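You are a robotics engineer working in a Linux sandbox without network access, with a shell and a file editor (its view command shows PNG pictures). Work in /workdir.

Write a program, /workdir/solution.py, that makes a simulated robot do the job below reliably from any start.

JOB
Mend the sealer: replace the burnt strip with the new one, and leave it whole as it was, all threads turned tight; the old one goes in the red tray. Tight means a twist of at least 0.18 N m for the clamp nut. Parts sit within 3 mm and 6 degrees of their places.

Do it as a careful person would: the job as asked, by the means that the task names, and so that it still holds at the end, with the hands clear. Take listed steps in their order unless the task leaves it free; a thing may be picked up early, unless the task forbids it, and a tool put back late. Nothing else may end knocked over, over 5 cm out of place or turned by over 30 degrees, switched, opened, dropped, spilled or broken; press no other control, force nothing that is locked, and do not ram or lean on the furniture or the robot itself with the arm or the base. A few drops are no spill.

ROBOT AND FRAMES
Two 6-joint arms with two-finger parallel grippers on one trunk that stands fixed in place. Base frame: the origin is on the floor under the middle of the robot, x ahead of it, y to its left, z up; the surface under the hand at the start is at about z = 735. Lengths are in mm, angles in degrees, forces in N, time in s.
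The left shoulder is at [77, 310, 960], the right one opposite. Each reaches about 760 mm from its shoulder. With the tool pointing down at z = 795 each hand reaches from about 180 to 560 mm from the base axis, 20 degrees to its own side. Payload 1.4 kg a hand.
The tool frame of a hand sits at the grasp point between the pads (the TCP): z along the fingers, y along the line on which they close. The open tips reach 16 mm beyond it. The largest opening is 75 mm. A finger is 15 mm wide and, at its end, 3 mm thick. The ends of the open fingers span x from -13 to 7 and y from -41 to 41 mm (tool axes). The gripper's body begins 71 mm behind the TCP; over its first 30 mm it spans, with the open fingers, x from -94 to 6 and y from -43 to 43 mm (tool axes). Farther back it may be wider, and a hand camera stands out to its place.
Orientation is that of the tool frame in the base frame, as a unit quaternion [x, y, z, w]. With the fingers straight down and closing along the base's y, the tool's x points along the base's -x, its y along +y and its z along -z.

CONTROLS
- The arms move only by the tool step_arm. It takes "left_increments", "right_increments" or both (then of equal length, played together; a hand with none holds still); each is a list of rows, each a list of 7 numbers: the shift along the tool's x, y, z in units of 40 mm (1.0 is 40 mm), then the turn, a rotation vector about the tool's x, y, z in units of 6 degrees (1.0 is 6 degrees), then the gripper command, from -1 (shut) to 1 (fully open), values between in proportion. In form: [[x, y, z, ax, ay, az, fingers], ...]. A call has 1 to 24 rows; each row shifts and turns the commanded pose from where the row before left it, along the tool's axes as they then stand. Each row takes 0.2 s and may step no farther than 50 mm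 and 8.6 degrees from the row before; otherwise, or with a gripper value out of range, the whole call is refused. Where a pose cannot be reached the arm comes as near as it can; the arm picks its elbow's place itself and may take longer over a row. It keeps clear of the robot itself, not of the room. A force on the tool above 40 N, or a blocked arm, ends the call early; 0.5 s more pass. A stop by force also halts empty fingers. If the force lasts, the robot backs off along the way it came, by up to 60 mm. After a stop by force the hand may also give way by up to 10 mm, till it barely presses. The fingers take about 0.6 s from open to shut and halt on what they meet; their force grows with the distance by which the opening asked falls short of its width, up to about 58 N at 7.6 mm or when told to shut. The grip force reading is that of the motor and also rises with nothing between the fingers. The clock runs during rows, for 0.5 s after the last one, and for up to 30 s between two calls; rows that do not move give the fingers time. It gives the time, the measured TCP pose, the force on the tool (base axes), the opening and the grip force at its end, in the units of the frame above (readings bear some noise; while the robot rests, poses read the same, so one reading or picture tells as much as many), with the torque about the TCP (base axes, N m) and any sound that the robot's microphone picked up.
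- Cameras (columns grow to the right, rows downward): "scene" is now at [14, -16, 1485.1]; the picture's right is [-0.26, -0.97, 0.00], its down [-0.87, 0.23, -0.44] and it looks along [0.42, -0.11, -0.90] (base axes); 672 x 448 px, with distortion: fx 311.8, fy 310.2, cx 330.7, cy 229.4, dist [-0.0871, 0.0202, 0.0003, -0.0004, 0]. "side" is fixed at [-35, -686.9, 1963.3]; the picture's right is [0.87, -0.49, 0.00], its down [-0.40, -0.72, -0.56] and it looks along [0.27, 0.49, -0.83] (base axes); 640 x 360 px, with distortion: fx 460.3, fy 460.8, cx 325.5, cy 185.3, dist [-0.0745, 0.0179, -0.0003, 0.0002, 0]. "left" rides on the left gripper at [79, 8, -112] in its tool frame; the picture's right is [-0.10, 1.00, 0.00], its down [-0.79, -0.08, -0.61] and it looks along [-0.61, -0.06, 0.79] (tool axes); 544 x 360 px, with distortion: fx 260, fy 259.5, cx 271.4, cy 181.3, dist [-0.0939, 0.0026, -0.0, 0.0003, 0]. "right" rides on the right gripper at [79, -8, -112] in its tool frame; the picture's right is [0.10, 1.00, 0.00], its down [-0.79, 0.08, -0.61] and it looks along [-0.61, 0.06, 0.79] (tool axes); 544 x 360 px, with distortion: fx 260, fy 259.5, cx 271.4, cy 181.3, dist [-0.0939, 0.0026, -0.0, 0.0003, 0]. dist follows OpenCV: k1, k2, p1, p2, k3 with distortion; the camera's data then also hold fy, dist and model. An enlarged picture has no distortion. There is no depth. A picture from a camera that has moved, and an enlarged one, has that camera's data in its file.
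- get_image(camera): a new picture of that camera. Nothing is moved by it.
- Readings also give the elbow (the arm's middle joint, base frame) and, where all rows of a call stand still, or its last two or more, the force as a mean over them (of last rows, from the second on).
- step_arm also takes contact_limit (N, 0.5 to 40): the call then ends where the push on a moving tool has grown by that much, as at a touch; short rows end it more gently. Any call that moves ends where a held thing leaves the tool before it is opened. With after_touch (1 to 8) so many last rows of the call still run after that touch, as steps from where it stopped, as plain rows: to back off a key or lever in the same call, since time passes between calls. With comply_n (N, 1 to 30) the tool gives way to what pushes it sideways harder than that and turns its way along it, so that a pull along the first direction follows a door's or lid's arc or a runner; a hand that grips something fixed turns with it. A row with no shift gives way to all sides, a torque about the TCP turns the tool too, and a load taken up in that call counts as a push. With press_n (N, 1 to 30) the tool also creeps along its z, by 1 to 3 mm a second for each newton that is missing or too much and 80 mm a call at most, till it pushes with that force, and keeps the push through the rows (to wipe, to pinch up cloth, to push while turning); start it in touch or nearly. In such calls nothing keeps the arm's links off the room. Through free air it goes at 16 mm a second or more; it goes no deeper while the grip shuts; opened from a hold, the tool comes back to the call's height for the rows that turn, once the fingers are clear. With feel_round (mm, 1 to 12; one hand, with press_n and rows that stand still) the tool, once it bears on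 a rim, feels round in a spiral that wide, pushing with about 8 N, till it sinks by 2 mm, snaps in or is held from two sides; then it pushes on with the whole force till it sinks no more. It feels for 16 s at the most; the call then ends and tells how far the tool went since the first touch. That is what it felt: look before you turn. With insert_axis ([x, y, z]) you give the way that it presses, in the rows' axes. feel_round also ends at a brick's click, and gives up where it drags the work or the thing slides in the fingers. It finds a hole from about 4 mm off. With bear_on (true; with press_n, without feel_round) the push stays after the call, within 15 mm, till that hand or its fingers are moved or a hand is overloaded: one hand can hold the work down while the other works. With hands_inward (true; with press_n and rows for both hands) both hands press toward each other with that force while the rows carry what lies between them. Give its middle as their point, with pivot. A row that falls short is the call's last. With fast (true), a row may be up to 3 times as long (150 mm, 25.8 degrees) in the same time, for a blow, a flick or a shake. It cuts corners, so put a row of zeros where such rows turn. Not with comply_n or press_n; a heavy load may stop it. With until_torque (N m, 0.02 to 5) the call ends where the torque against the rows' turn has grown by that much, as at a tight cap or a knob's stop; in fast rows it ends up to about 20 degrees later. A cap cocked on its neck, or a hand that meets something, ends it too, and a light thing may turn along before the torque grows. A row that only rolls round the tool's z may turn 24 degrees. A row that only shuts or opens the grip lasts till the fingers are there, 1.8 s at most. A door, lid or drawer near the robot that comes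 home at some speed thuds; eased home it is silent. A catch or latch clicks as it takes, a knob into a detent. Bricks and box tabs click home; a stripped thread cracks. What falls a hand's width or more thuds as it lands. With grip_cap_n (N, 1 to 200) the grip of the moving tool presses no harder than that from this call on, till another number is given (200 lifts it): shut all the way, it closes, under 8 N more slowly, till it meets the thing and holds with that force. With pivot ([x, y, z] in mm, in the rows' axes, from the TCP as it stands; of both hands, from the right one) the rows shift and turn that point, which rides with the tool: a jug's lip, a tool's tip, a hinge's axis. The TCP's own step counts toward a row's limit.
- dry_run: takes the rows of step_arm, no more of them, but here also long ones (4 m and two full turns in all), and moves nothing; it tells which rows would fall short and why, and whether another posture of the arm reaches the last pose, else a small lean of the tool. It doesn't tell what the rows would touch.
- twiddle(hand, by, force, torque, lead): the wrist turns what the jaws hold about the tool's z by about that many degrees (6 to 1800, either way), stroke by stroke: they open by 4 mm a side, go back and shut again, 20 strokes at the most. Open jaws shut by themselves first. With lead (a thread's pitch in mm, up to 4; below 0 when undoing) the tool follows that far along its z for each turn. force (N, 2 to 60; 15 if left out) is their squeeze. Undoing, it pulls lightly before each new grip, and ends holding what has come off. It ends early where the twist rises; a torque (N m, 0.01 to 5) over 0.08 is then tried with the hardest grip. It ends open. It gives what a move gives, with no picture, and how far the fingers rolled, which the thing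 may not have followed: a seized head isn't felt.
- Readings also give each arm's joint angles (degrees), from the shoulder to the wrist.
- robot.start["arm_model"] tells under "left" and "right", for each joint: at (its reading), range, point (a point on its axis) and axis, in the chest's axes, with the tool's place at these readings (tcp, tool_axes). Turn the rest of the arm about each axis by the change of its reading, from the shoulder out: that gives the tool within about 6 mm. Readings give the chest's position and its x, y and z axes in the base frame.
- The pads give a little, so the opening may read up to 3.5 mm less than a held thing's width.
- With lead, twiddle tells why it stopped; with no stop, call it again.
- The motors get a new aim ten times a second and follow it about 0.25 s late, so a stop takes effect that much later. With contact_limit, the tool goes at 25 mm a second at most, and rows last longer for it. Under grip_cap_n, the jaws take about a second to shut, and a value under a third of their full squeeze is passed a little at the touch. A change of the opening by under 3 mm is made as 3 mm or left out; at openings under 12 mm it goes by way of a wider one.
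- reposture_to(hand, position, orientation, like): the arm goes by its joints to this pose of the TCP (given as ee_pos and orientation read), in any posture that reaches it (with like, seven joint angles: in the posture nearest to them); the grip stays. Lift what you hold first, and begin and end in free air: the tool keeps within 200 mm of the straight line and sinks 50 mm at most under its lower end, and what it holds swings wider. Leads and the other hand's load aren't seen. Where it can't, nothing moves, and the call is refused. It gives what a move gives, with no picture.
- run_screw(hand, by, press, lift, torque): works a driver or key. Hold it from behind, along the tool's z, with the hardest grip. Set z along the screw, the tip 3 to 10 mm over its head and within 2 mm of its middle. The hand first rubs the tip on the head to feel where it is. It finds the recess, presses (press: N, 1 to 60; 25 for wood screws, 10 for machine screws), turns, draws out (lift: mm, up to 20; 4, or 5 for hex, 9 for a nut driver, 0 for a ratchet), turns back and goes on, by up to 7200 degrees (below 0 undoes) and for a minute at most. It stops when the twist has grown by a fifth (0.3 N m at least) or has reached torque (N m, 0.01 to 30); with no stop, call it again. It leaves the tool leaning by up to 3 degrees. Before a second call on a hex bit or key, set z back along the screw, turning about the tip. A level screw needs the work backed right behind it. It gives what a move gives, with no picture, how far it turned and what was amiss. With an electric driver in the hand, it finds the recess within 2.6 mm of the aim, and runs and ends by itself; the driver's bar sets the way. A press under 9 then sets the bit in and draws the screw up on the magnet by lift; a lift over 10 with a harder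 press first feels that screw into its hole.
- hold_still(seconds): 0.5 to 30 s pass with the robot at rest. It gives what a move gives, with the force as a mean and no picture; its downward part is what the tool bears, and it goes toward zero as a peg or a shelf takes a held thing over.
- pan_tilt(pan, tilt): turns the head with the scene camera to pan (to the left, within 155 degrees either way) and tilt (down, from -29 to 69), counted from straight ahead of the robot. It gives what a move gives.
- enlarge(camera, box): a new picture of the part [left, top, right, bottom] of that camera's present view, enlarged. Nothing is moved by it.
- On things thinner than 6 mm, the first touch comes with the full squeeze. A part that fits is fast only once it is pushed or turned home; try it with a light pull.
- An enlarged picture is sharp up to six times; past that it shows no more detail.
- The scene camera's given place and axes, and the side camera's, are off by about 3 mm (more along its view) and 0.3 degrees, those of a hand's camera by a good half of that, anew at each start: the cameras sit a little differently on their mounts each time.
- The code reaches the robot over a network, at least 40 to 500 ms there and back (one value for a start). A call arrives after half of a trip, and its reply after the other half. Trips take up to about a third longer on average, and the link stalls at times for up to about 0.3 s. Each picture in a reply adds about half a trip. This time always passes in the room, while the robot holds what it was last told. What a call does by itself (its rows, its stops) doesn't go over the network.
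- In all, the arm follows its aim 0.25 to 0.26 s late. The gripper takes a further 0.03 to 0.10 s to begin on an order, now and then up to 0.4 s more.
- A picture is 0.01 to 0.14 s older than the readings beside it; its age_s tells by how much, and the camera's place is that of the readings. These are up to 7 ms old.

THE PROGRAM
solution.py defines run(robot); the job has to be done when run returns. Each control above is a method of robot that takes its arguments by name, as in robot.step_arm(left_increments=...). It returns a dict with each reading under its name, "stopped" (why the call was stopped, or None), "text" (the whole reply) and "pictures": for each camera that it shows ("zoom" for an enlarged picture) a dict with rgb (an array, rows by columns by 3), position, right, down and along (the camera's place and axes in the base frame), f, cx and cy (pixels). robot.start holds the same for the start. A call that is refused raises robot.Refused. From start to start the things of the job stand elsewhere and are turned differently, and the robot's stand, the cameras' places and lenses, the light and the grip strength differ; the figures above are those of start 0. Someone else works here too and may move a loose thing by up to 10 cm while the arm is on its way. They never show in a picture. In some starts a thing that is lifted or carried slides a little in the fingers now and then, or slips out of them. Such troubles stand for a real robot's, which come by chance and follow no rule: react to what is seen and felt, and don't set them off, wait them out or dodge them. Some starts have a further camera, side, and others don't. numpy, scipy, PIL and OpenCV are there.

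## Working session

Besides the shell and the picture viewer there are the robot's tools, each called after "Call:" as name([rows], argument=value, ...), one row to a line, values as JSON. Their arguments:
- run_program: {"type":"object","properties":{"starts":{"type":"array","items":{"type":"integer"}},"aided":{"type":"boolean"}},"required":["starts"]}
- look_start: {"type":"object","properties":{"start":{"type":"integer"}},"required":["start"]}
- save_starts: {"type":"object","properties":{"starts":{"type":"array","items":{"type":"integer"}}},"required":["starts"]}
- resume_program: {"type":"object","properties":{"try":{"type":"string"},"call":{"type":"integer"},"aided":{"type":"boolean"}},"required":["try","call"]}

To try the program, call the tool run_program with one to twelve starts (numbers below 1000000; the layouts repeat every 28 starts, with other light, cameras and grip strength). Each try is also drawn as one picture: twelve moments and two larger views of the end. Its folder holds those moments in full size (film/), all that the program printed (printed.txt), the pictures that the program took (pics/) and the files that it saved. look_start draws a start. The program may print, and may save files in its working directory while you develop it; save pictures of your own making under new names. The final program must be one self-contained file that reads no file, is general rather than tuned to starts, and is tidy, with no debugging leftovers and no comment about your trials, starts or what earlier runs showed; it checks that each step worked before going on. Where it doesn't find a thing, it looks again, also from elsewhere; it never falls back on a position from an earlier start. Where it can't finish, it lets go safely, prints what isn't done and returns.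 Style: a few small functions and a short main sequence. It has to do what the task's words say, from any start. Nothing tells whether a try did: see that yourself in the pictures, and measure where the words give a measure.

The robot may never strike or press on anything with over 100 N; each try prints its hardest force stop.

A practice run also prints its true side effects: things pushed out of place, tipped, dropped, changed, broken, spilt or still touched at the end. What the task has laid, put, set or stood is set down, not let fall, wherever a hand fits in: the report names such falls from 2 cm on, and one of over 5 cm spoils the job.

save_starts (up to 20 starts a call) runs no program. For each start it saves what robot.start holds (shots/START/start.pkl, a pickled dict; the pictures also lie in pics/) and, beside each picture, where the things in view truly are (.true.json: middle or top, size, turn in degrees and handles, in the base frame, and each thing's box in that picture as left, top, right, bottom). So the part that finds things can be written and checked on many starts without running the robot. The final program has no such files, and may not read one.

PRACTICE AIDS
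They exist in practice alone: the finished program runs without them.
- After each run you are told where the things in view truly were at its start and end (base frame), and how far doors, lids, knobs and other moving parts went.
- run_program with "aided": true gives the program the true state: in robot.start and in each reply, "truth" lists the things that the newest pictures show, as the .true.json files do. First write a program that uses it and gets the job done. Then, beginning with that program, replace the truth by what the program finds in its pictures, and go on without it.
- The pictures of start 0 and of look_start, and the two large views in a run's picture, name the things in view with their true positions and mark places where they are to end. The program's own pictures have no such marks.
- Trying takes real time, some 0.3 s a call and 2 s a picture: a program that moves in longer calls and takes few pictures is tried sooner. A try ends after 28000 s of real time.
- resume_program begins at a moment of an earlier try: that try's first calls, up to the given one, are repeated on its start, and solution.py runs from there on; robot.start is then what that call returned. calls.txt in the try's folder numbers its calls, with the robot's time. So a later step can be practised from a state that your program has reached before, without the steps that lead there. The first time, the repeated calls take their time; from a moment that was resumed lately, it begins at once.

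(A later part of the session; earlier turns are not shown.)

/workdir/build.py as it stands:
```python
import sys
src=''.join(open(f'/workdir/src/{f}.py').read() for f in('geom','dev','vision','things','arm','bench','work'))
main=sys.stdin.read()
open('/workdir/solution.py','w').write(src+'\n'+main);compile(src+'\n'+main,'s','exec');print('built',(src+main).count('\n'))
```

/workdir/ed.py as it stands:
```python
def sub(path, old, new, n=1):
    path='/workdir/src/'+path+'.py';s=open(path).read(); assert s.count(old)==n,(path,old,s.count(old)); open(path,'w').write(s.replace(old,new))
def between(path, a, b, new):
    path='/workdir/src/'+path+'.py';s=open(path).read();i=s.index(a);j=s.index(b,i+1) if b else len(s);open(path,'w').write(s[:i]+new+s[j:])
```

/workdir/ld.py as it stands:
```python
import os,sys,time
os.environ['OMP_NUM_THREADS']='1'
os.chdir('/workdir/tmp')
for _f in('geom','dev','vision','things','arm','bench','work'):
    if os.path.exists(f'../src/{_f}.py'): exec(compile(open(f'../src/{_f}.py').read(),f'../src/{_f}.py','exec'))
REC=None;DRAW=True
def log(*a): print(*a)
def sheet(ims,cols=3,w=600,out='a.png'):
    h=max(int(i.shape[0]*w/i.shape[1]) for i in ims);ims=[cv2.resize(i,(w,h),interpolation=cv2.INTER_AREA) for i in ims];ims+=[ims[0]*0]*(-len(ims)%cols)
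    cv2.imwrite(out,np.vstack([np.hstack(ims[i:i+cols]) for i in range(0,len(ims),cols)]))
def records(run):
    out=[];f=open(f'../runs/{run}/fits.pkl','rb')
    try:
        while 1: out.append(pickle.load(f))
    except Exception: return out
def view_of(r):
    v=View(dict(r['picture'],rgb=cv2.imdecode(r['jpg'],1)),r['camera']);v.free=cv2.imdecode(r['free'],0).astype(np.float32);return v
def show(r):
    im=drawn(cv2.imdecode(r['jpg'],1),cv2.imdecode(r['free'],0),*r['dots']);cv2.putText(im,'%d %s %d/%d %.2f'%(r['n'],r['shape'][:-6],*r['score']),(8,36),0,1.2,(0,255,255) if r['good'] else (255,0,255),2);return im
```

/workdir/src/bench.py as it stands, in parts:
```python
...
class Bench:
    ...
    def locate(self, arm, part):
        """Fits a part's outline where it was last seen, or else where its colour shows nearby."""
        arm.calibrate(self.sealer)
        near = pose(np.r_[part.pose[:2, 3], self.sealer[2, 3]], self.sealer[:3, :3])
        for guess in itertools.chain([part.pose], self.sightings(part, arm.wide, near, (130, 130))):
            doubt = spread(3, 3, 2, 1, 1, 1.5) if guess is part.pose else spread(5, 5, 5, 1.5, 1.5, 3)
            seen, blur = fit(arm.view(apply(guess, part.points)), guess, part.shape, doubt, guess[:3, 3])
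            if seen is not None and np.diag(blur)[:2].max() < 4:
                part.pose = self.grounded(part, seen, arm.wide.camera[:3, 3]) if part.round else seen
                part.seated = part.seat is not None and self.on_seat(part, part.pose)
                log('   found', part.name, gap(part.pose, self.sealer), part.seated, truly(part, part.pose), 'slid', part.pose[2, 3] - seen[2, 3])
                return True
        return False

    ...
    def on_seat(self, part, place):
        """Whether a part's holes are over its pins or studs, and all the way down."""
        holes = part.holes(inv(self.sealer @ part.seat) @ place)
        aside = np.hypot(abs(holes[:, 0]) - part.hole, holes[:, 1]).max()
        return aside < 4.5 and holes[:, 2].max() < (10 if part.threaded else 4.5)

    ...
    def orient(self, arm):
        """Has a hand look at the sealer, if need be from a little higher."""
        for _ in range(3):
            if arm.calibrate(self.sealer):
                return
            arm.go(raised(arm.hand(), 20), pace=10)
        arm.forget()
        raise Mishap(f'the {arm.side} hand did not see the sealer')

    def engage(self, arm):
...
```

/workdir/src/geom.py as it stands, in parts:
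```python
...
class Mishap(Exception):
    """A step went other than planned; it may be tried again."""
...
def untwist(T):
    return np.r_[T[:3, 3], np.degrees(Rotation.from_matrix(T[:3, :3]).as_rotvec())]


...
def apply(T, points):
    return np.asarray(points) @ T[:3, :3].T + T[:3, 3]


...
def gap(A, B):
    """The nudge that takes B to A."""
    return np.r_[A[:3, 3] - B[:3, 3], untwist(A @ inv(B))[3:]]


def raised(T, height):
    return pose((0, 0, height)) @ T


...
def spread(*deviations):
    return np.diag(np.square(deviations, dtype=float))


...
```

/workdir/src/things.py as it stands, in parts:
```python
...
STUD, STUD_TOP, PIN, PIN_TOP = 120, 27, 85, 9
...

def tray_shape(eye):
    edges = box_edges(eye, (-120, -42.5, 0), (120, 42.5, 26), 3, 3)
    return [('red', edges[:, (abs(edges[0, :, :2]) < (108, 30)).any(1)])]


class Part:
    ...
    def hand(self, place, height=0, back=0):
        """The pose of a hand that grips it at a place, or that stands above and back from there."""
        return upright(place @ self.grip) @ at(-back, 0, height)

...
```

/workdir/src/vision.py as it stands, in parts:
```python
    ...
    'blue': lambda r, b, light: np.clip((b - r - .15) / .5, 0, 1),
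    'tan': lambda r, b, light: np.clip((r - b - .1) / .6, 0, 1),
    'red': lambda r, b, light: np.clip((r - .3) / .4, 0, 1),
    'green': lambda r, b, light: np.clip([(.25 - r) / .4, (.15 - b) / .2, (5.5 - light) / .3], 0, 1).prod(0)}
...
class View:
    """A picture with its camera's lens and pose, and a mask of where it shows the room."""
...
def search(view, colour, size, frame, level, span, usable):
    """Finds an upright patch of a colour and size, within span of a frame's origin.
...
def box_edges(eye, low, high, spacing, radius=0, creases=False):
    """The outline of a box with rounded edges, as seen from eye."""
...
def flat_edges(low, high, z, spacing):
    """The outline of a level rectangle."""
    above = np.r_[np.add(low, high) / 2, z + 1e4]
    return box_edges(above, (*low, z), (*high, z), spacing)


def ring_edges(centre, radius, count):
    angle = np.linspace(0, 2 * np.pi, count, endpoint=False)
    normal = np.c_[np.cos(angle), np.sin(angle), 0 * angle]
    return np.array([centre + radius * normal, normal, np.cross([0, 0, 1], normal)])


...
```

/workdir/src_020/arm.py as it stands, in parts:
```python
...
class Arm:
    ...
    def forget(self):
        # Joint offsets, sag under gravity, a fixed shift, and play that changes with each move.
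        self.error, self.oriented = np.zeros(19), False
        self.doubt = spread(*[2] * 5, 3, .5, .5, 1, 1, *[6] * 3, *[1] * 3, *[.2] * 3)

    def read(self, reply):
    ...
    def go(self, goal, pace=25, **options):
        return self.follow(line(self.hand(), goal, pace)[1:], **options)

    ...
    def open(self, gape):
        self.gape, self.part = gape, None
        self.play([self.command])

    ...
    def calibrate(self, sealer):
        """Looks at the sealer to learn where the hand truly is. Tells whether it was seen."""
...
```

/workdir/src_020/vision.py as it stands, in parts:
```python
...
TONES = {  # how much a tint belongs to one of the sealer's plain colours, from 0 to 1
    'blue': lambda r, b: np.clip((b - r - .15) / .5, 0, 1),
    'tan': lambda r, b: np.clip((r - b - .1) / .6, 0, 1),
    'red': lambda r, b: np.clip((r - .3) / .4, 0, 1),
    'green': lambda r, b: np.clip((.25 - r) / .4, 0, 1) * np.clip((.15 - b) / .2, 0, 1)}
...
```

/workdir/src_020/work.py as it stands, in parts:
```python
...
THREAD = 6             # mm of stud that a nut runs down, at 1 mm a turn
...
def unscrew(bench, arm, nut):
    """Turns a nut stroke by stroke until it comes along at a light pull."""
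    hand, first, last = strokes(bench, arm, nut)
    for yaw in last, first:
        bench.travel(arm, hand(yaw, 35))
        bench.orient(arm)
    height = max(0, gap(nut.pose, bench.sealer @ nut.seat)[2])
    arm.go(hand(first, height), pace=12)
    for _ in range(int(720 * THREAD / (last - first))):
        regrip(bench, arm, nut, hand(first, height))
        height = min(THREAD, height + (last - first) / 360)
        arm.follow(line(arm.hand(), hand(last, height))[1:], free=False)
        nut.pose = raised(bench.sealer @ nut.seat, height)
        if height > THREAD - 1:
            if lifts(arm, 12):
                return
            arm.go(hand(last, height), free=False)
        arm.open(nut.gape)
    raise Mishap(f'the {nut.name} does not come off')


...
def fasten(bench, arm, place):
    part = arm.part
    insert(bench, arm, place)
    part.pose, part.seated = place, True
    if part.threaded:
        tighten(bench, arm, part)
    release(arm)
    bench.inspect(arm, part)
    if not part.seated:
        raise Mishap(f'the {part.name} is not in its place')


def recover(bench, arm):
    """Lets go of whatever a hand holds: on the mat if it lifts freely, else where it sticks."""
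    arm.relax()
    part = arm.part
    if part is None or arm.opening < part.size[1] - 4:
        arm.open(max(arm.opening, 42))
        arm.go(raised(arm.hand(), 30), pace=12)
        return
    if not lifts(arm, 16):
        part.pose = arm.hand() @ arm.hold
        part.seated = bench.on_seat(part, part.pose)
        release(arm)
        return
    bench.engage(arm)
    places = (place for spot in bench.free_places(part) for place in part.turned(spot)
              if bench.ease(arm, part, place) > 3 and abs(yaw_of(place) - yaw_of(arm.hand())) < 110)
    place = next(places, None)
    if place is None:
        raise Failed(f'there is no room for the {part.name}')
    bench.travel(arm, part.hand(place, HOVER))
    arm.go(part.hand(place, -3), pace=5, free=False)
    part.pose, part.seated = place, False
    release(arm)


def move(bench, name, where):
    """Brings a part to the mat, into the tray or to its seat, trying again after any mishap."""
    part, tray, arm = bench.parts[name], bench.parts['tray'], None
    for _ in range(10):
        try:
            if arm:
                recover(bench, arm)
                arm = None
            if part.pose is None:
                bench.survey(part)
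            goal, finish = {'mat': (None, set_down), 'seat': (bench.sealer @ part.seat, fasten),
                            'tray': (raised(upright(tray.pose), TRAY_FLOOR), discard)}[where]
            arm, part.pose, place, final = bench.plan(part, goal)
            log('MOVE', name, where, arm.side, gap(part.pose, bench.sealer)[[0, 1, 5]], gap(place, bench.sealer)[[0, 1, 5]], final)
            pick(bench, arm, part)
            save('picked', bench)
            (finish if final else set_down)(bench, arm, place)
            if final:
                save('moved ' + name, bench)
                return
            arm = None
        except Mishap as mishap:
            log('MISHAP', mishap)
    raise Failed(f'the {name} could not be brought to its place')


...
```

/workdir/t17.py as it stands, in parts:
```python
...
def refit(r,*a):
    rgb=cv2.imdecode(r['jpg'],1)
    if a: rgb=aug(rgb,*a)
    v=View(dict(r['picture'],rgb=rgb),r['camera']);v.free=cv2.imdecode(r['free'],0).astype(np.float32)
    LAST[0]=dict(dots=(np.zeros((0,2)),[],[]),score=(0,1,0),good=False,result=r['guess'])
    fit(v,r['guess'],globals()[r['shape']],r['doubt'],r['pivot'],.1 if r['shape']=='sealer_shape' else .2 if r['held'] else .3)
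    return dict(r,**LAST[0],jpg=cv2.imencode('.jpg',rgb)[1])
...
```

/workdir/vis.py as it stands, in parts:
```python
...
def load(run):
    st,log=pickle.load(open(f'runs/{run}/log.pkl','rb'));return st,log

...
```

View /workdir/tmp/a.png

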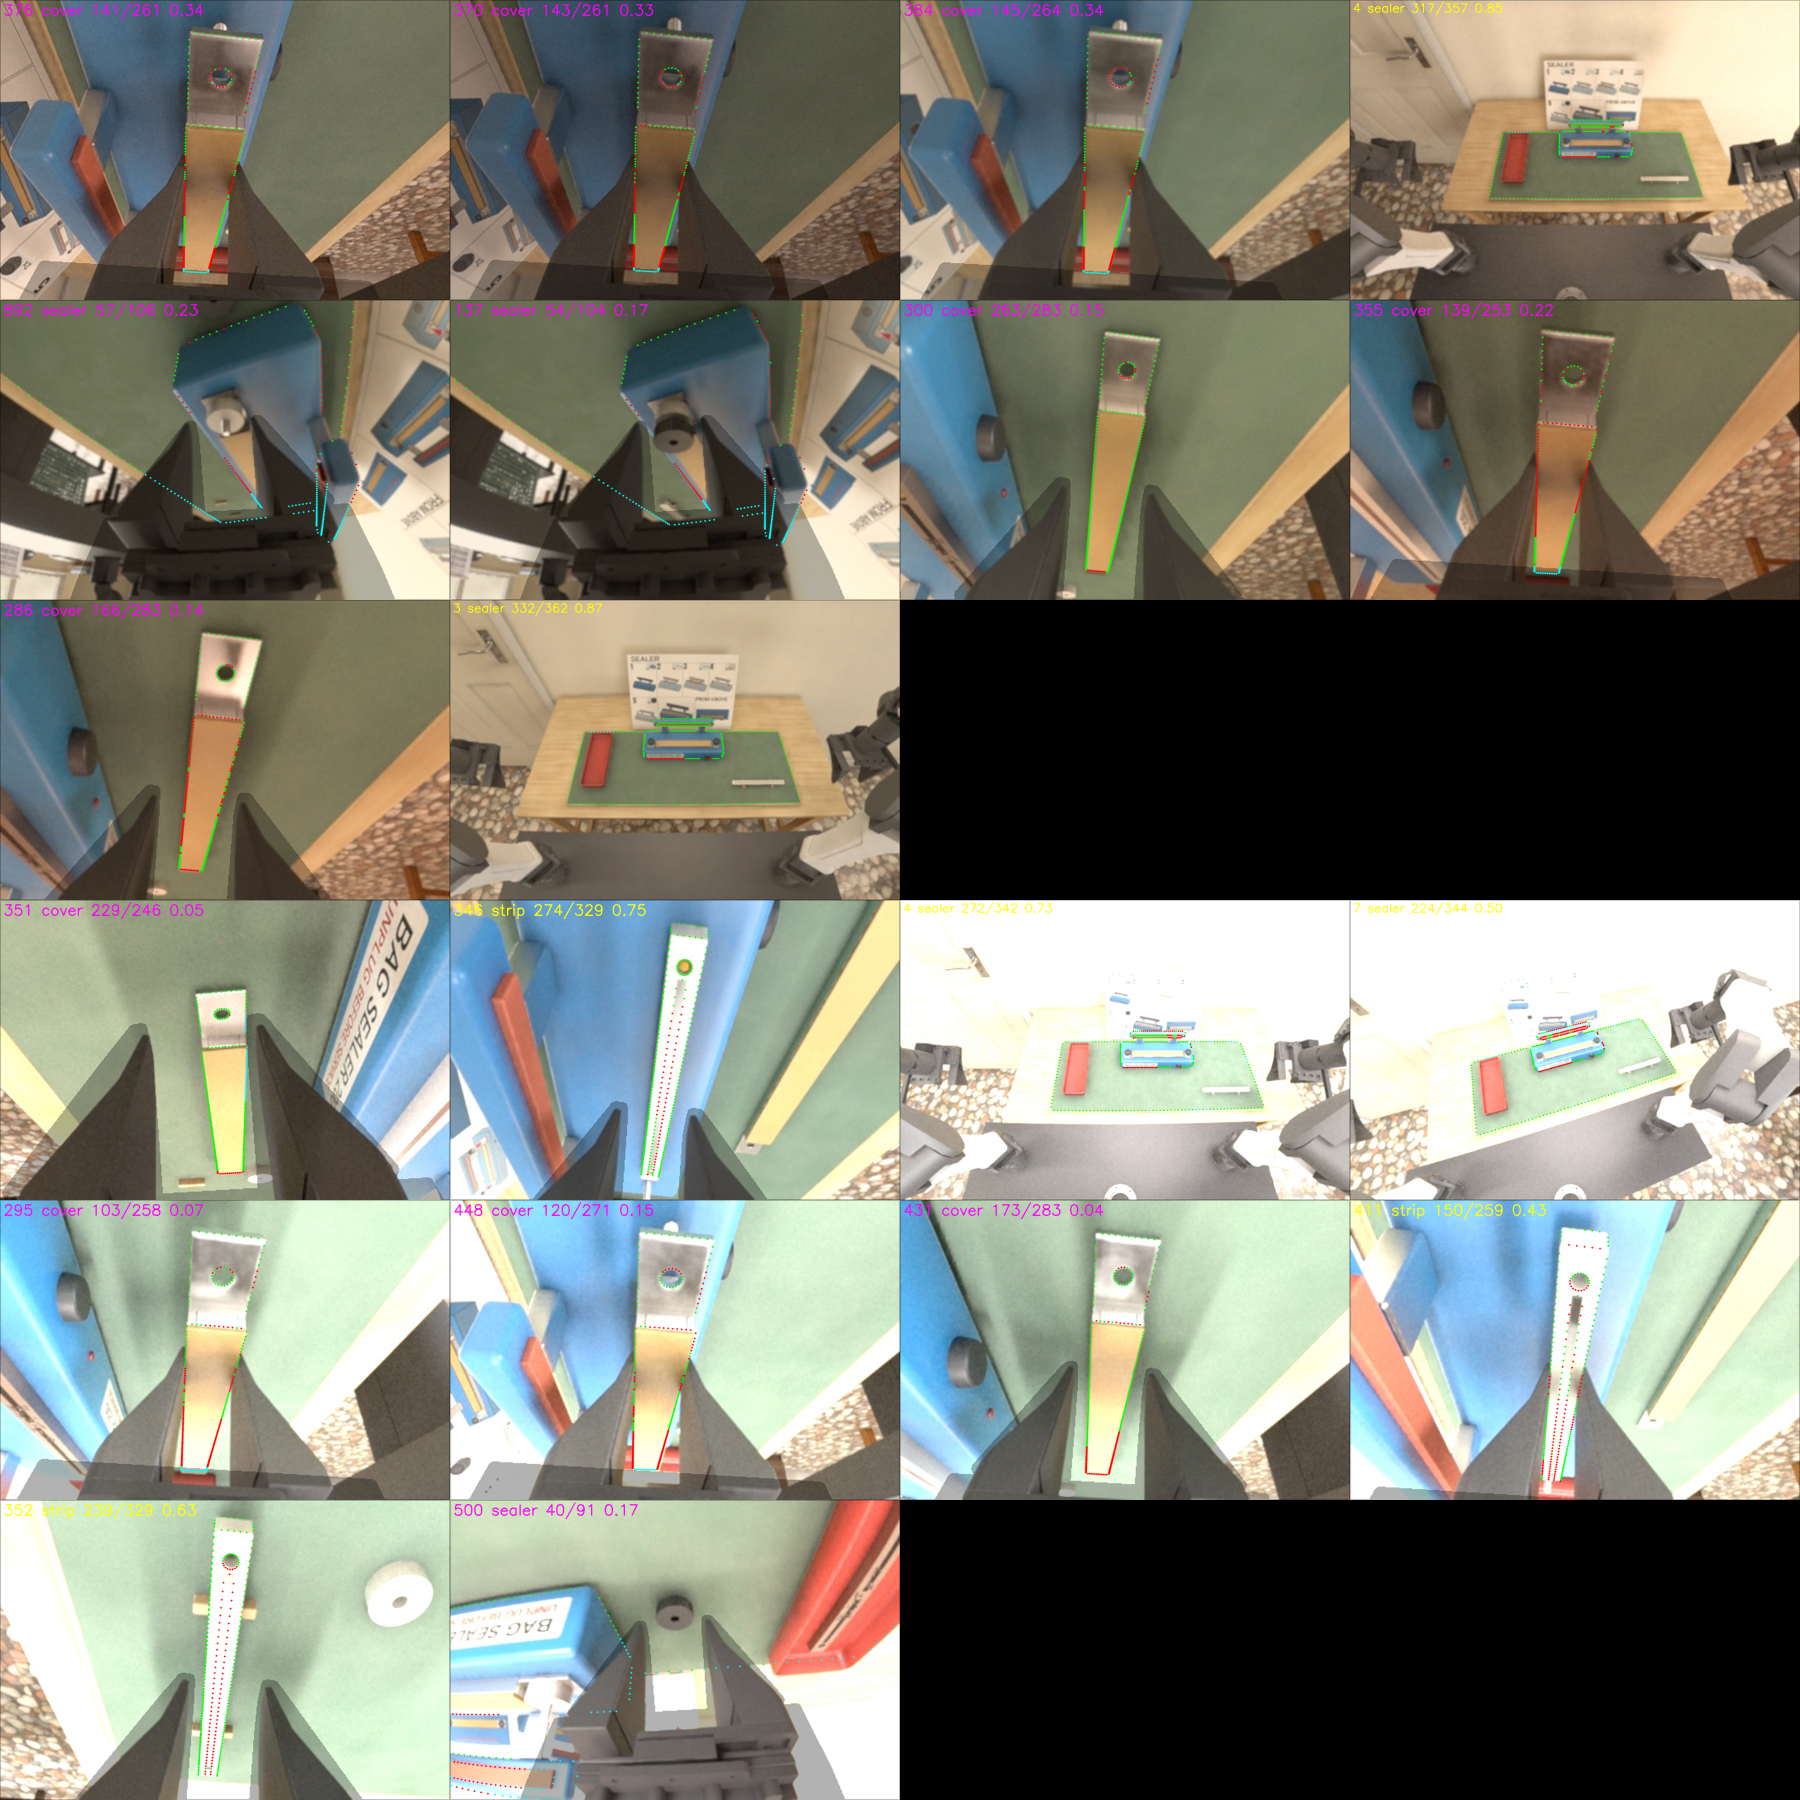

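```bash
cd /workdir && export OMP_NUM_THREADS=1 && cat > t20.py <<'EOF'
exec(open('/workdir/ld.py').read())
T=[]
for n in range(28):
    st=pickle.load(open(f'../shots/{n}/start.pkl','rb'));row=[]
    for c in('scene','left','right'):
        v=View(st['pictures'][c]);t=v.tint.reshape(-1,3);g=(t[:,0]<0.02)&(t[:,1]<-.04)&(t[:,0]+t[:,1]<-.2)&(t[:,2]>3.5)&(t[:,1]>-.45)
        row+=list(np.median(t[g],0)) if g.sum()>1500 else [np.nan]*3
    T.append(row)
T=np.array(T);print(np.nanpercentile(T,[0,10,50,90,100],axis=0));print(T[:,2::3].T)
EOF
python3 t20.py; cat > errs.py <<'EOF'
import re,sys,numpy as np,collections,glob
np.set_printoptions(precision=1,suppress=True,linewidth=200)
for d in sorted(glob.glob('/workdir/runs/%s_start*'%sys.argv[1])):
    g=collections.defaultdict(list);part=side=None
    for l in open(d+'/log.txt'):
        m=re.search(r'MOVE (.*) (mat|seat|tray) (left|right) ',l)
        if m: part,side=m[1].split()[-1],m[3][0]
        m=re.search(r'(hold|found).* ERR \[(.*?)\]',l)
        if m and 'tray' not in l: g[part[:3]+m[1][0].upper()+side].append([float(x) for x in m[2].split()])
    print(d.split('start')[1],' '.join('%s %.1f/%.1f'%(k,np.median(np.array(v)[:,2]),np.median(np.hypot(*np.array(v)[:,:2].T))) for k,v in sorted(g.items())))
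EOF
python3 errs.py 020
```

```text
[[-0.19 -0.28  3.96 -0.17 -0.29  4.19 -0.19 -0.29  3.95]
 [-0.15 -0.27  4.21 -0.15 -0.27  4.28 -0.15 -0.27  4.15]
 [-0.12 -0.24  4.47 -0.12 -0.24  4.55 -0.12 -0.23  4.54]
 [-0.09 -0.2   4.71 -0.08 -0.2   4.81 -0.07 -0.2   4.83]
 [-0.09 -0.19  4.84 -0.05 -0.18  4.95 -0.01 -0.18  5.11]]
[[4.42 4.38 4.84 4.55 4.71 4.46 4.35 4.09 4.39 4.59 4.57 4.39 4.23 4.46 4.47 4.39 4.17 4.72 4.69 4.52 4.48 3.96 4.3  4.68 4.54 4.58 4.7  4.47]
 [4.57 4.34 4.95 4.54 4.87 4.55 4.29 4.19 4.44 4.7  4.53 4.6  4.28 4.67 4.39 4.41 4.39 4.79 4.95 4.53 4.54 4.28 4.44 4.66 4.67 4.72 4.71 4.67]
 [4.37 4.37 5.11 4.44 4.91 4.38 4.47 4.15 4.4  4.63 4.57 4.52 4.14 4.65 4.54 4.29 4.15 4.75 4.88 4.54 4.56 3.95 4.22 4.71 4.55 4.65 4.81 4.72]]
1 
10 colFl 0.5/1.1 colFr 0.5/1.2 colHl 0.0/0.9 colHr -0.2/0.5 covFr -1.0/1.3 covHr -1.4/0.5 nutFl 0.5/0.4 nutFr 0.5/0.5 nutHl 0.4/0.8 nutHr 0.5/0.7 strFl 0.8/0.3 strFr -0.1/0.6 strHl -2.5/1.8 strHr 0.0/0.6
16 colFl 0.5/1.3 colFr 0.5/2.5 colHl -0.2/0.7 colHr -0.1/0.8 covFr -0.0/0.5 covHr -1.1/0.8 nutFl 0.5/0.7 nutFr 0.5/1.2 nutHl 0.4/0.8 nutHr 0.6/1.3 strFl 1.0/2.0 strFr 1.9/1.0 strHl 0.6/1.9 strHr 0.2/1.0
17 colFl 0.5/2.1 colFr 0.5/0.9 colHl 0.2/0.8 colHr 0.1/0.6 covFr -1.8/2.1 covHr -1.8/1.3 nutFl 0.5/1.0 nutFr 0.5/0.5 nutHl -0.2/1.8 nutHr 0.4/0.8 strFl -0.2/1.1 strFr -0.1/1.1 strHl -3.1/0.9 strHr -0.2/0.6
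2 
20 colFl 0.5/1.0 colFr 0.5/1.5 colHl 0.0/0.6 colHr 0.6/0.7 covFr -1.1/1.9 covHr -1.2/0.7 nutFl 0.5/0.7 nutFr 0.5/0.7 nutHl 0.3/1.0 nutHr -0.4/1.2 strFl 1.0/1.0 strFr 1.4/0.5 strHl -2.4/1.7 strHr -0.9/0.3
23 colFl 0.5/0.7 colFr 0.5/1.1 colHl -0.1/0.8 colHr 0.5/0.6 covFr -1.2/2.3 covHr -1.8/1.3 nutFl 0.5/0.9 nutFr 0.5/0.3 nutHl 0.3/1.1 nutHr -0.1/1.0 strFl 0.4/1.2 strFr 0.7/0.5 strHl -2.1/1.5 strHr -1.9/0.6
3 colFl 0.5/1.8 colFr 0.5/0.5 colHl 0.1/0.6 colHr 0.2/0.5 covFl -1.3/1.5 covFr -1.3/1.2 covHl -0.6/1.8 covHr -1.7/1.0 nutFl 0.5/0.9 nutFr 0.5/0.2 nutHl 0.8/0.9 nutHr 0.2/0.9 strFl -0.5/1.4 strFr 0.9/0.9 strHl -0.1/1.9 strHr -0.1/1.1
4 colFl 0.5/0.7 colFr 0.5/0.9 colHl -0.1/0.4 colHr -0.2/0.7 covFr -1.6/2.1 covHr -1.7/1.1 nutFl 0.5/0.5 nutFr 0.5/0.8 nutHl 0.1/0.7 nutHr 0.4/1.0 strFl -1.0/1.0 strFr 0.8/0.8 strHl -0.3/0.5 strHr -0.1/1.1
6 colFl 0.5/0.8 colFr 0.5/1.2 colHl -0.5/0.6 colHr -0.2/0.7 covFr -0.9/1.5 covHr -1.5/1.1 nutFl 0.5/0.5 nutFr 0.5/1.1 nutHl 0.6/0.8 nutHr 0.4/2.8 strFl 0.9/1.5 strFr 0.3/0.9 strHl -2.9/2.5 strHr -1.0/1.1
7 colFl 0.5/0.4 colFr 0.5/0.5 colHl -0.0/0.6 colHr 0.3/0.9 covFr -1.2/0.8 covHr -1.4/1.6 nutFl 0.5/0.6 nutFr 0.5/0.6 nutHl 0.5/0.3 nutHr 1.0/1.1 strFl 0.6/0.6 strFr -0.0/1.0 strHl -1.8/1.5 strHr -0.3/1.1
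8 colFl 0.5/0.4 colFr 0.5/2.2 colHl 0.1/0.5 colHr 0.5/0.6 covFr -1.1/2.1 covHr -0.9/0.9 nutFl 0.5/0.8 nutFr 0.5/0.5 nutHl 0.4/1.0 nutHr 0.6/0.7 strFl 0.6/1.4 strFr -0.1/0.6 strHl -3.7/1.7 strHr -0.2/0.8
```

```bash
cd /workdir && export OMP_NUM_THREADS=1 && cat > t21.py <<'EOF'
exec(open('/workdir/t17.py').read().split("if __name__")[0])
F=[r for r in pickle.load(open('sample.pkl','rb')) if r['shape']=='cover_shape']
A={'same':(),'bright':(3.5,0),'dark':(.35,0),'warm':(1,.5,(1.15,1,.87))}
def err(r,o):
    S=r['trueS'];P=S@inv(r['S'])@(r['hand']@o['result'] if r['held'] else o['result'])
    t=[t for t in r['truth'] if t['name']=='strip cover'][0];e=apply(P,[0,0,7])-t['centre'];d=P[:3,0]*np.sign(apply(inv(o['result']),r['camera'][:3,3])[0])
    return [e@d,e[2]]
for tone,ramp,w in (('tan',(.1,.6),12.55),('tan',(.15,.45),12.4),('any',(.15,.45),12.4),('any',(.15,.45),12.55)):
    TONES['tan']=lambda r,b,l:np.clip((r-b-ramp[0])/ramp[1],0,1)
    def cover_shape(eye):
        end = np.sign(eye[0])
        top = box_edges(eye, (-101.7, -w, 11.35), (101.7, w, 14), 3, .3)
        tab = flat_edges((end * 119 - 17, -12.4), (end * 119 + 17, 12.4), 4, 2.5)
        return [(tone, top[:, top[0,:,0]*end>-90]),
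            ('any', tab[:, abs(tab[0, :, 0]) > 104]), ('any', ring_edges([end * STUD, 0, 4], 4.1, 20))]
    print(tone,ramp,w)
    for name,a in A.items():
        O=[refit(r,*a) for r in F];sc=np.array([o['score'] for o in O]);E=np.array([err(r,o) for r,o in zip(F,O) if o['good']])
        print('  ',name,'rej',sum(not o['good'] for o in O),'share',np.percentile(sc[:,0]/sc[:,1],[0,10]),'weak',np.percentile(sc[:,2],[0,10]),'err',E.mean(0),E.std(0))
EOF
python3 t21.py
```

```text
tan (0.1, 0.6) 12.55
   same rej 1 share [0.55 0.62] weak [0.33 0.35] err [-1.02 -1.49] [0.9  0.73]
   bright rej 7 share [0.49 0.59] weak [0.1  0.29] err [-0.9  -0.98] [0.89 0.85]
   dark rej 0 share [0.56 0.62] weak [0.33 0.36] err [-1.01 -1.48] [0.88 0.73]
   warm rej 2 share [0.49 0.59] weak [0.3  0.33] err [-0.87 -1.19] [0.9  0.74]
tan (0.15, 0.45) 12.4
   same rej 2 share [0.54 0.62] weak [0.31 0.34] err [-0.86 -0.48] [0.86 0.76]
   bright rej 6 share [0.52 0.58] weak [0.12 0.3 ] err [-0.8 -0. ] [0.88 0.91]
   dark rej 2 share [0.54 0.63] weak [0.32 0.35] err [-0.86 -0.48] [0.85 0.77]
   warm rej 7 share [0.45 0.55] weak [0.25 0.31] err [-0.75 -0.18] [0.95 0.78]
any (0.15, 0.45) 12.4
   same rej 0 share [0.77 0.81] weak [0.5  0.61] err [-0.9  -0.31] [0.84 0.7 ]
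   bright rej 0 share [0.77 0.81] weak [0.46 0.58] err [-0.85  0.35] [0.85 0.78]
   dark rej 0 share [0.77 0.81] weak [0.48 0.6 ] err [-0.9  -0.31] [0.83 0.71]
   warm rej 0 share [0.76 0.82] weak [0.47 0.6 ] err [-0.78 -0.05] [0.86 0.71]
any (0.15, 0.45) 12.55
   same rej 0 share [0.77 0.81] weak [0.49 0.6 ] err [-1.07 -1.28] [0.87 0.74]
   bright rej 0 share [0.76 0.8 ] weak [0.51 0.58] err [-1.   -0.59] [0.87 0.77]
   dark rej 0 share [0.78 0.82] weak [0.48 0.6 ] err [-1.07 -1.28] [0.87 0.74]
   warm rej 0 share [0.76 0.82] weak [0.47 0.61] err [-0.95 -1.02] [0.89 0.73]
```

```bash
cd /workdir && export OMP_NUM_THREADS=1 && python3 - <<'EOF'
from ed import *
between('things','def cover_shape','def tray_shape','''def cover_shape(eye):
    end = np.sign(eye[0])
    top = box_edges(eye, (-101.7, -12.4, 11.35), (101.7, 12.4, 14), 3, .3)
    tab = flat_edges((end * 119 - 17, -12.4), (end * 119 + 17, 12.4), 4, 2.5)
    return [('any', edges) for edges in (top[:, top[0, :, 0] * end > -90], tab[:, abs(tab[0, :, 0]) > 104],
                                         ring_edges([end * STUD, 0, 4], 4.1, 20))]


''')
sub('vision',"""    'tan': lambda r, b, light: np.clip((r - b - .1) / .6, 0, 1),
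""","")
sub('bench',"spread(5, 5, 5, 1.5, 1.5, 3)","spread(8, 8, 4, 1.5, 1.5, 3)")
EOF
cat > t22.py <<'EOF'
exec(open('/workdir/ld.py').read())
for run in sys.argv[1:]:
    R=records(run);last={}
    for r in R:
        for t in r['truth']:
            if 'centre' in t and t['name'] in('strip cover','new strip','burnt strip','scrap tray'):
                c=np.array(t['centre']);k=t['name']
                if k in last and c[2]<765 and last[k][0][2]<765 and norm(c-last[k][0])>8: print(run,k,last[k][1],'->',r['n'],last[k][0],c,t['yaw'],'hand',r['hand'] is not None and r['hand'][:3,3])
                last[k]=c,r['n']
EOF
python3 t22.py 020_start{3,4,6,7,8,10,16,17,20,23}; grep -E 'MOVE|MISH' runs/020_start10/log.txt | cut -c1-120;  grep -E 'MOVE|MISH' runs/020_start3/log.txt | cut -c1-120 | sed -n 6,10p
```

```text
020_start3 strip cover 346 -> 349 [343.  -1. 753.] [353. -52. 753.] -90.0 hand [342.57 100.98 797.05]
020_start3 strip cover 349 -> 350 [353. -52. 753.] [355. -62. 753.] -90.0 hand [344.42 100.59 795.74]
020_start10 strip cover 370 -> 372 [342. -50. 753.] [279. -89. 753.] -92.0 hand [ 349.04 -140.27  791.02]
[7 7] MOVE right nut mat right [  -0.09 -120.      0.04] [  -0.15 -200.      0.04] True
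[120 221] MOVE left nut mat left [  0.09 120.     0.04] [  0.15 200.     0.04] True
[218 418] MOVE left collar mat left [  0.09 120.   -89.96] [-59.85 200.04   0.04] True
[243 450] MOVE right collar mat right [  -0.09 -120.     90.04] [ -60.15 -199.96    0.04] True
[265 481] MOVE cover mat right [ 0.  0. 90.] [-100.      0.07   90.  ] True
[286 508] MOVE burnt strip tray left [  0.   0. -90.] [-31.76 330.02  -0.  ] True
[315 547] MOVE new strip seat right [-134.2 -271.9   90. ] [ 0.  0. 90.] True
[370 604] MOVE cover seat right [-102.87    1.13   90.27] [ 0.  0. 90.] True
[378 614] MISHAP the cover was not where it had been
[381 619] MOVE cover seat right [-168.03  -39.88   88.  ] [ 0.  0. 90.] True
[421 660] MOVE right collar seat right [ -60.63 -198.89    0.04] [  -0.09 -120.     90.04] True
[454 696] MOVE left collar seat left [-58.25 199.12   0.04] [  0.09 120.   -89.96] True
[494 741] MOVE left nut seat left [  1.36 198.8    0.04] [  0.09 120.     0.04] True
[609 942] MOVE right nut seat right [   0.21 -198.59    0.04] [  -0.09 -120.      0.04] True
[280 511] MOVE burnt strip tray left [  0.   0. -90.] [-32.26 327.97  -0.  ] True
[302 538] MOVE new strip seat right [-133.78 -274.11   90.  ] [ 0.  0. 90.] True
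[346 592] MOVE cover seat left [-101.64   -0.64  -90.25] [  0.   0. -90.] True
[351 602] MISHAP the cover has been moved
[354 607] MOVE cover seat right [-89.74 -64.5   89.67] [ 0.  0. 90.] True
```

```bash
cd /workdir && export OMP_NUM_THREADS=1 && python3 - <<'EOF'
from ed import *
sub('bench','''        for _ in range(3):
            if arm.calibrate(self.sealer):
                return
            arm.go(raised(arm.hand(), 20), pace=10)
        arm.forget()
        raise Mishap(f'the {arm.side} hand did not see the sealer')
''','''        if not arm.calibrate(self.sealer):
            arm.go(raised(arm.hand(), 25), pace=10)
            if not arm.calibrate(self.sealer):
                arm.forget()
                raise Mishap(f'the {arm.side} hand did not see the sealer')
''')
sub('work','''        part.seated = bench.on_seat(part, part.pose)
''','')
sub('work','''            log('MISHAP', mishap)
''','''            log('MISHAP', mishap)
            part.seated = False
''')
sub('work','''    part.pose, part.seated = place, True
    if part.threaded''','''    part.pose = place
    if part.threaded''')
sub('work','''    part.pose, part.seated = place, False
    release''','''    part.pose = place
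    release''')
sub('work','if height > THREAD - 1:','if height > THREAD - 2:')
EOF
cat > t23.py <<'EOF'
exec(open('/workdir/t17.py').read().split("if __name__")[0])
def log(*a): print(*a)
for run,n in (('020_start10',374),('020_start3',351)):
    r=[r for r in records(run) if r['n']==n][0];o=refit(dict(r,doubt=spread(8,8,4,1.5,1.5,3)));print(o['good'],o['score'],gap(o['result'],r['trueS']),[t['centre'] for t in r['truth'] if t['name']=='strip cover'])
for r in records('020_start1'):
    o=refit(dict(r,doubt=spread(35,10,4,.5,.5,3)));print(o['good'],o['score'],untwist(o['result']),untwist(r['guess']))
EOF
python3 t23.py; sed -i 's/print(n,gap.*L.clear()/print(n,gap(b.sealer,true_S())[[0,1,2,5]],round(time.time()-t,1),[l[3].split("yaw")[0] for l in L if "surveyed" in l[0]],[l[1:] for l in L if "FIT" in l[0]]);L.clear()/' t12.py; python3 t12.py; python3 build.py < main_full.txt
```

```text
True (np.int64(122), np.int64(130), np.float64(0.7533707731198915)) [-162.99  -35.76  -67.45   -2.35    0.3    89.2 ] [[279.0, -89.0, 753.0]]
True (np.int64(169), np.int64(169), np.float64(0.9999999999999949)) [-90.47 -57.95 -57.31   0.42  -0.47 -90.27] [[355.0, -62.0, 753.0]]
True (np.int64(323), np.int64(378), np.float64(0.788492008284601)) [394.2   48.4  803.32   0.07  -0.23   0.12] [452.  50. 804.   0.   0.   0.]
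True (np.int64(338), np.int64(375), np.float64(0.863360225052805)) [393.94  49.23 802.3    0.1   -0.25   0.13] [452.  50. 804.   0.   0.   0.]
True (np.int64(333), np.int64(379), np.float64(0.8259926833146113)) [395.48  47.78 803.18   0.04  -0.17   0.09] [454.  48. 804.   0.   0.   0.]
0 [3.74 7.85 1.   0.16] 2.6 ['ERR [ 3. -4. -8.] ', 'ERR [0. 0. 0.] '] []
1 [-0.93 -1.52  1.04  0.21] 2.6 ['ERR [ 3. -4. -8.] ', 'ERR [-4.  0.  0.] '] []
2 [ 6.43  6.1  -1.02  0.18] 2.6 ['ERR [ 3. -4. -8.] ', 'ERR [0. 0. 0.] '] []
3 [-1.45  4.93  1.1  -0.  ] 2.6 ['ERR [ 3. -4. -8.] ', 'ERR [-0.  0.  0.] '] []
4 [ 5.95  2.87 -7.09  0.31] 2.5 ['ERR [ 3. -4. -8.] ', 'ERR [0. 0. 0.] '] []
5 [-2.81 -0.74 -1.99 -0.14] 2.6 ['ERR [ 3. -4. -8.] ', 'ERR [-6.  2.  0.] '] []
6 [ 5.28  0.73 -5.31  0.03] 2.7 ['ERR [ 3. -4. -8.] ', 'ERR [-0.  0.  0.] '] []
7 [-3.69 -3.82 -5.16 -0.49] 2.6 ['ERR [ 3. -6. -8.] ', 'ERR [-2.  2.  0.] '] []
8 [ 0.   -1.35 -0.64 -0.09] 3.2 ['ERR [ 3. -4. -8.] ', 'ERR [-4.  4.  0.] '] []
9 [-4.05  2.68 -3.78  0.22] 2.6 ['ERR [ 5. -4. -8.] ', 'ERR [-10.  -0.   0.] '] []
10 [ 5.57  1.26 -6.13  0.02] 2.7 ['ERR [ 3. -4. -8.] ', 'ERR [0. 0. 0.] '] []
11 [ 0.84  5.08 -4.81  0.19] 2.7 ['ERR [ 3. -4. -8.] ', 'ERR [0. 0. 0.] '] []
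12 [ 1.82 -3.82  0.34  0.  ] 2.7 ['ERR [ 3. -4. -8.] ', 'ERR [-10.  -4.   0.] '] []
13 [ 0.61  1.57 -4.5   0.19] 2.7 ['ERR [ 3. -4. -8.] ', 'ERR [-2.  0.  0.] '] []
14 [ 4.24 -1.04 -4.48  0.05] 2.9 ['ERR [ 1. -6. -8.] ', 'ERR [-4.  2.  0.] '] []
15 [ 0.39 -3.36 -6.94  0.15] 2.8 ['ERR [ 3. -4. -8.] ', 'ERR [ 0. -0.  0.] '] []
16 [ 1.08  6.16 -1.96  0.54] 2.8 ['ERR [ 3. -4. -8.] ', 'ERR [-18.  14.   0.] '] []
17 [ 5.44 -1.19 -3.24  0.01] 2.8 ['ERR [ 3. -4. -8.] ', 'ERR [0. 0. 0.] '] []
18 [ 8.75  2.68 -7.45 -0.43] 2.9 ['ERR [ 3. -6. -8.] ', 'ERR [-4.  2.  0.] '] []
19 [3.23 1.78 0.38 0.13] 2.8 ['ERR [ 3. -2. -8.] ', 'ERR [-48. -38.   0.] '] []
20 [-1.27  4.4  -3.92  0.3 ] 2.7 ['ERR [ 3. -4. -8.] ', 'ERR [2. 0. 0.] '] []
21 [1.79 2.45 4.84 0.09] 2.7 ['ERR [ 3. -4. -8.] ', 'ERR [0. 0. 0.] '] []
22 [2.95 5.15 2.65 0.78] 2.6 ['ERR [ 3. -4. -8.] ', 'ERR [-4. 16.  0.] '] []
23 [-0.35 -3.04  1.69 -0.52] 2.6 ['ERR [ 3. -4. -8.] ', 'ERR [-26. -14.   0.] '] []
24 [ 1.94  5.14 -2.72 -0.03] 2.8 ['ERR [ 3. -4. -8.] ', 'ERR [-10.  -2.   0.] '] []
25 FAILED the tray is nowhere to be seen False
26 [-2.57  3.29 -0.67  0.03] 2.7 ['ERR [ 3. -4. -8.] ', 'ERR [ 3. -4. -8.] ', 'ERR [0. 0. 0.] '] []
27 [ 8.17 -3.76 -3.   -0.1 ] 2.6 ['ERR [ 3. -4. -8.] ', 'ERR [0. 0. 0.] '] []
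built 1218
```

```bash
cd /workdir && export OMP_NUM_THREADS=1 && python3 - <<'EOF'
exec(open('/workdir/ld.py').read())
ims=[]
for n in (25,19,23,16):
    st=pickle.load(open(f'../shots/{n}/start.pkl','rb'));print(n,st['left_ee_pos'],st['right_ee_pos'],st['head pan, tilt']);ims.append(st['pictures']['scene']['rgb'][...,::-1].copy())
sheet(ims,2,672)
EOF
```

```text
25 [249.1, 109.4, 1031.6] [256.3, -466.6, 1027.9] [-0.4, 59.3]
19 [286.7, 169.9, 994.4] [273.6, -446.3, 992.7] [6.1, 59.8]
23 [301.9, 143.4, 994.7] [256.9, -466.8, 1023.8] [-12.2, 61.0]
16 [312.5, 118.0, 995.1] [257.5, -468.8, 992.7] [-10.6, 60.2]
```

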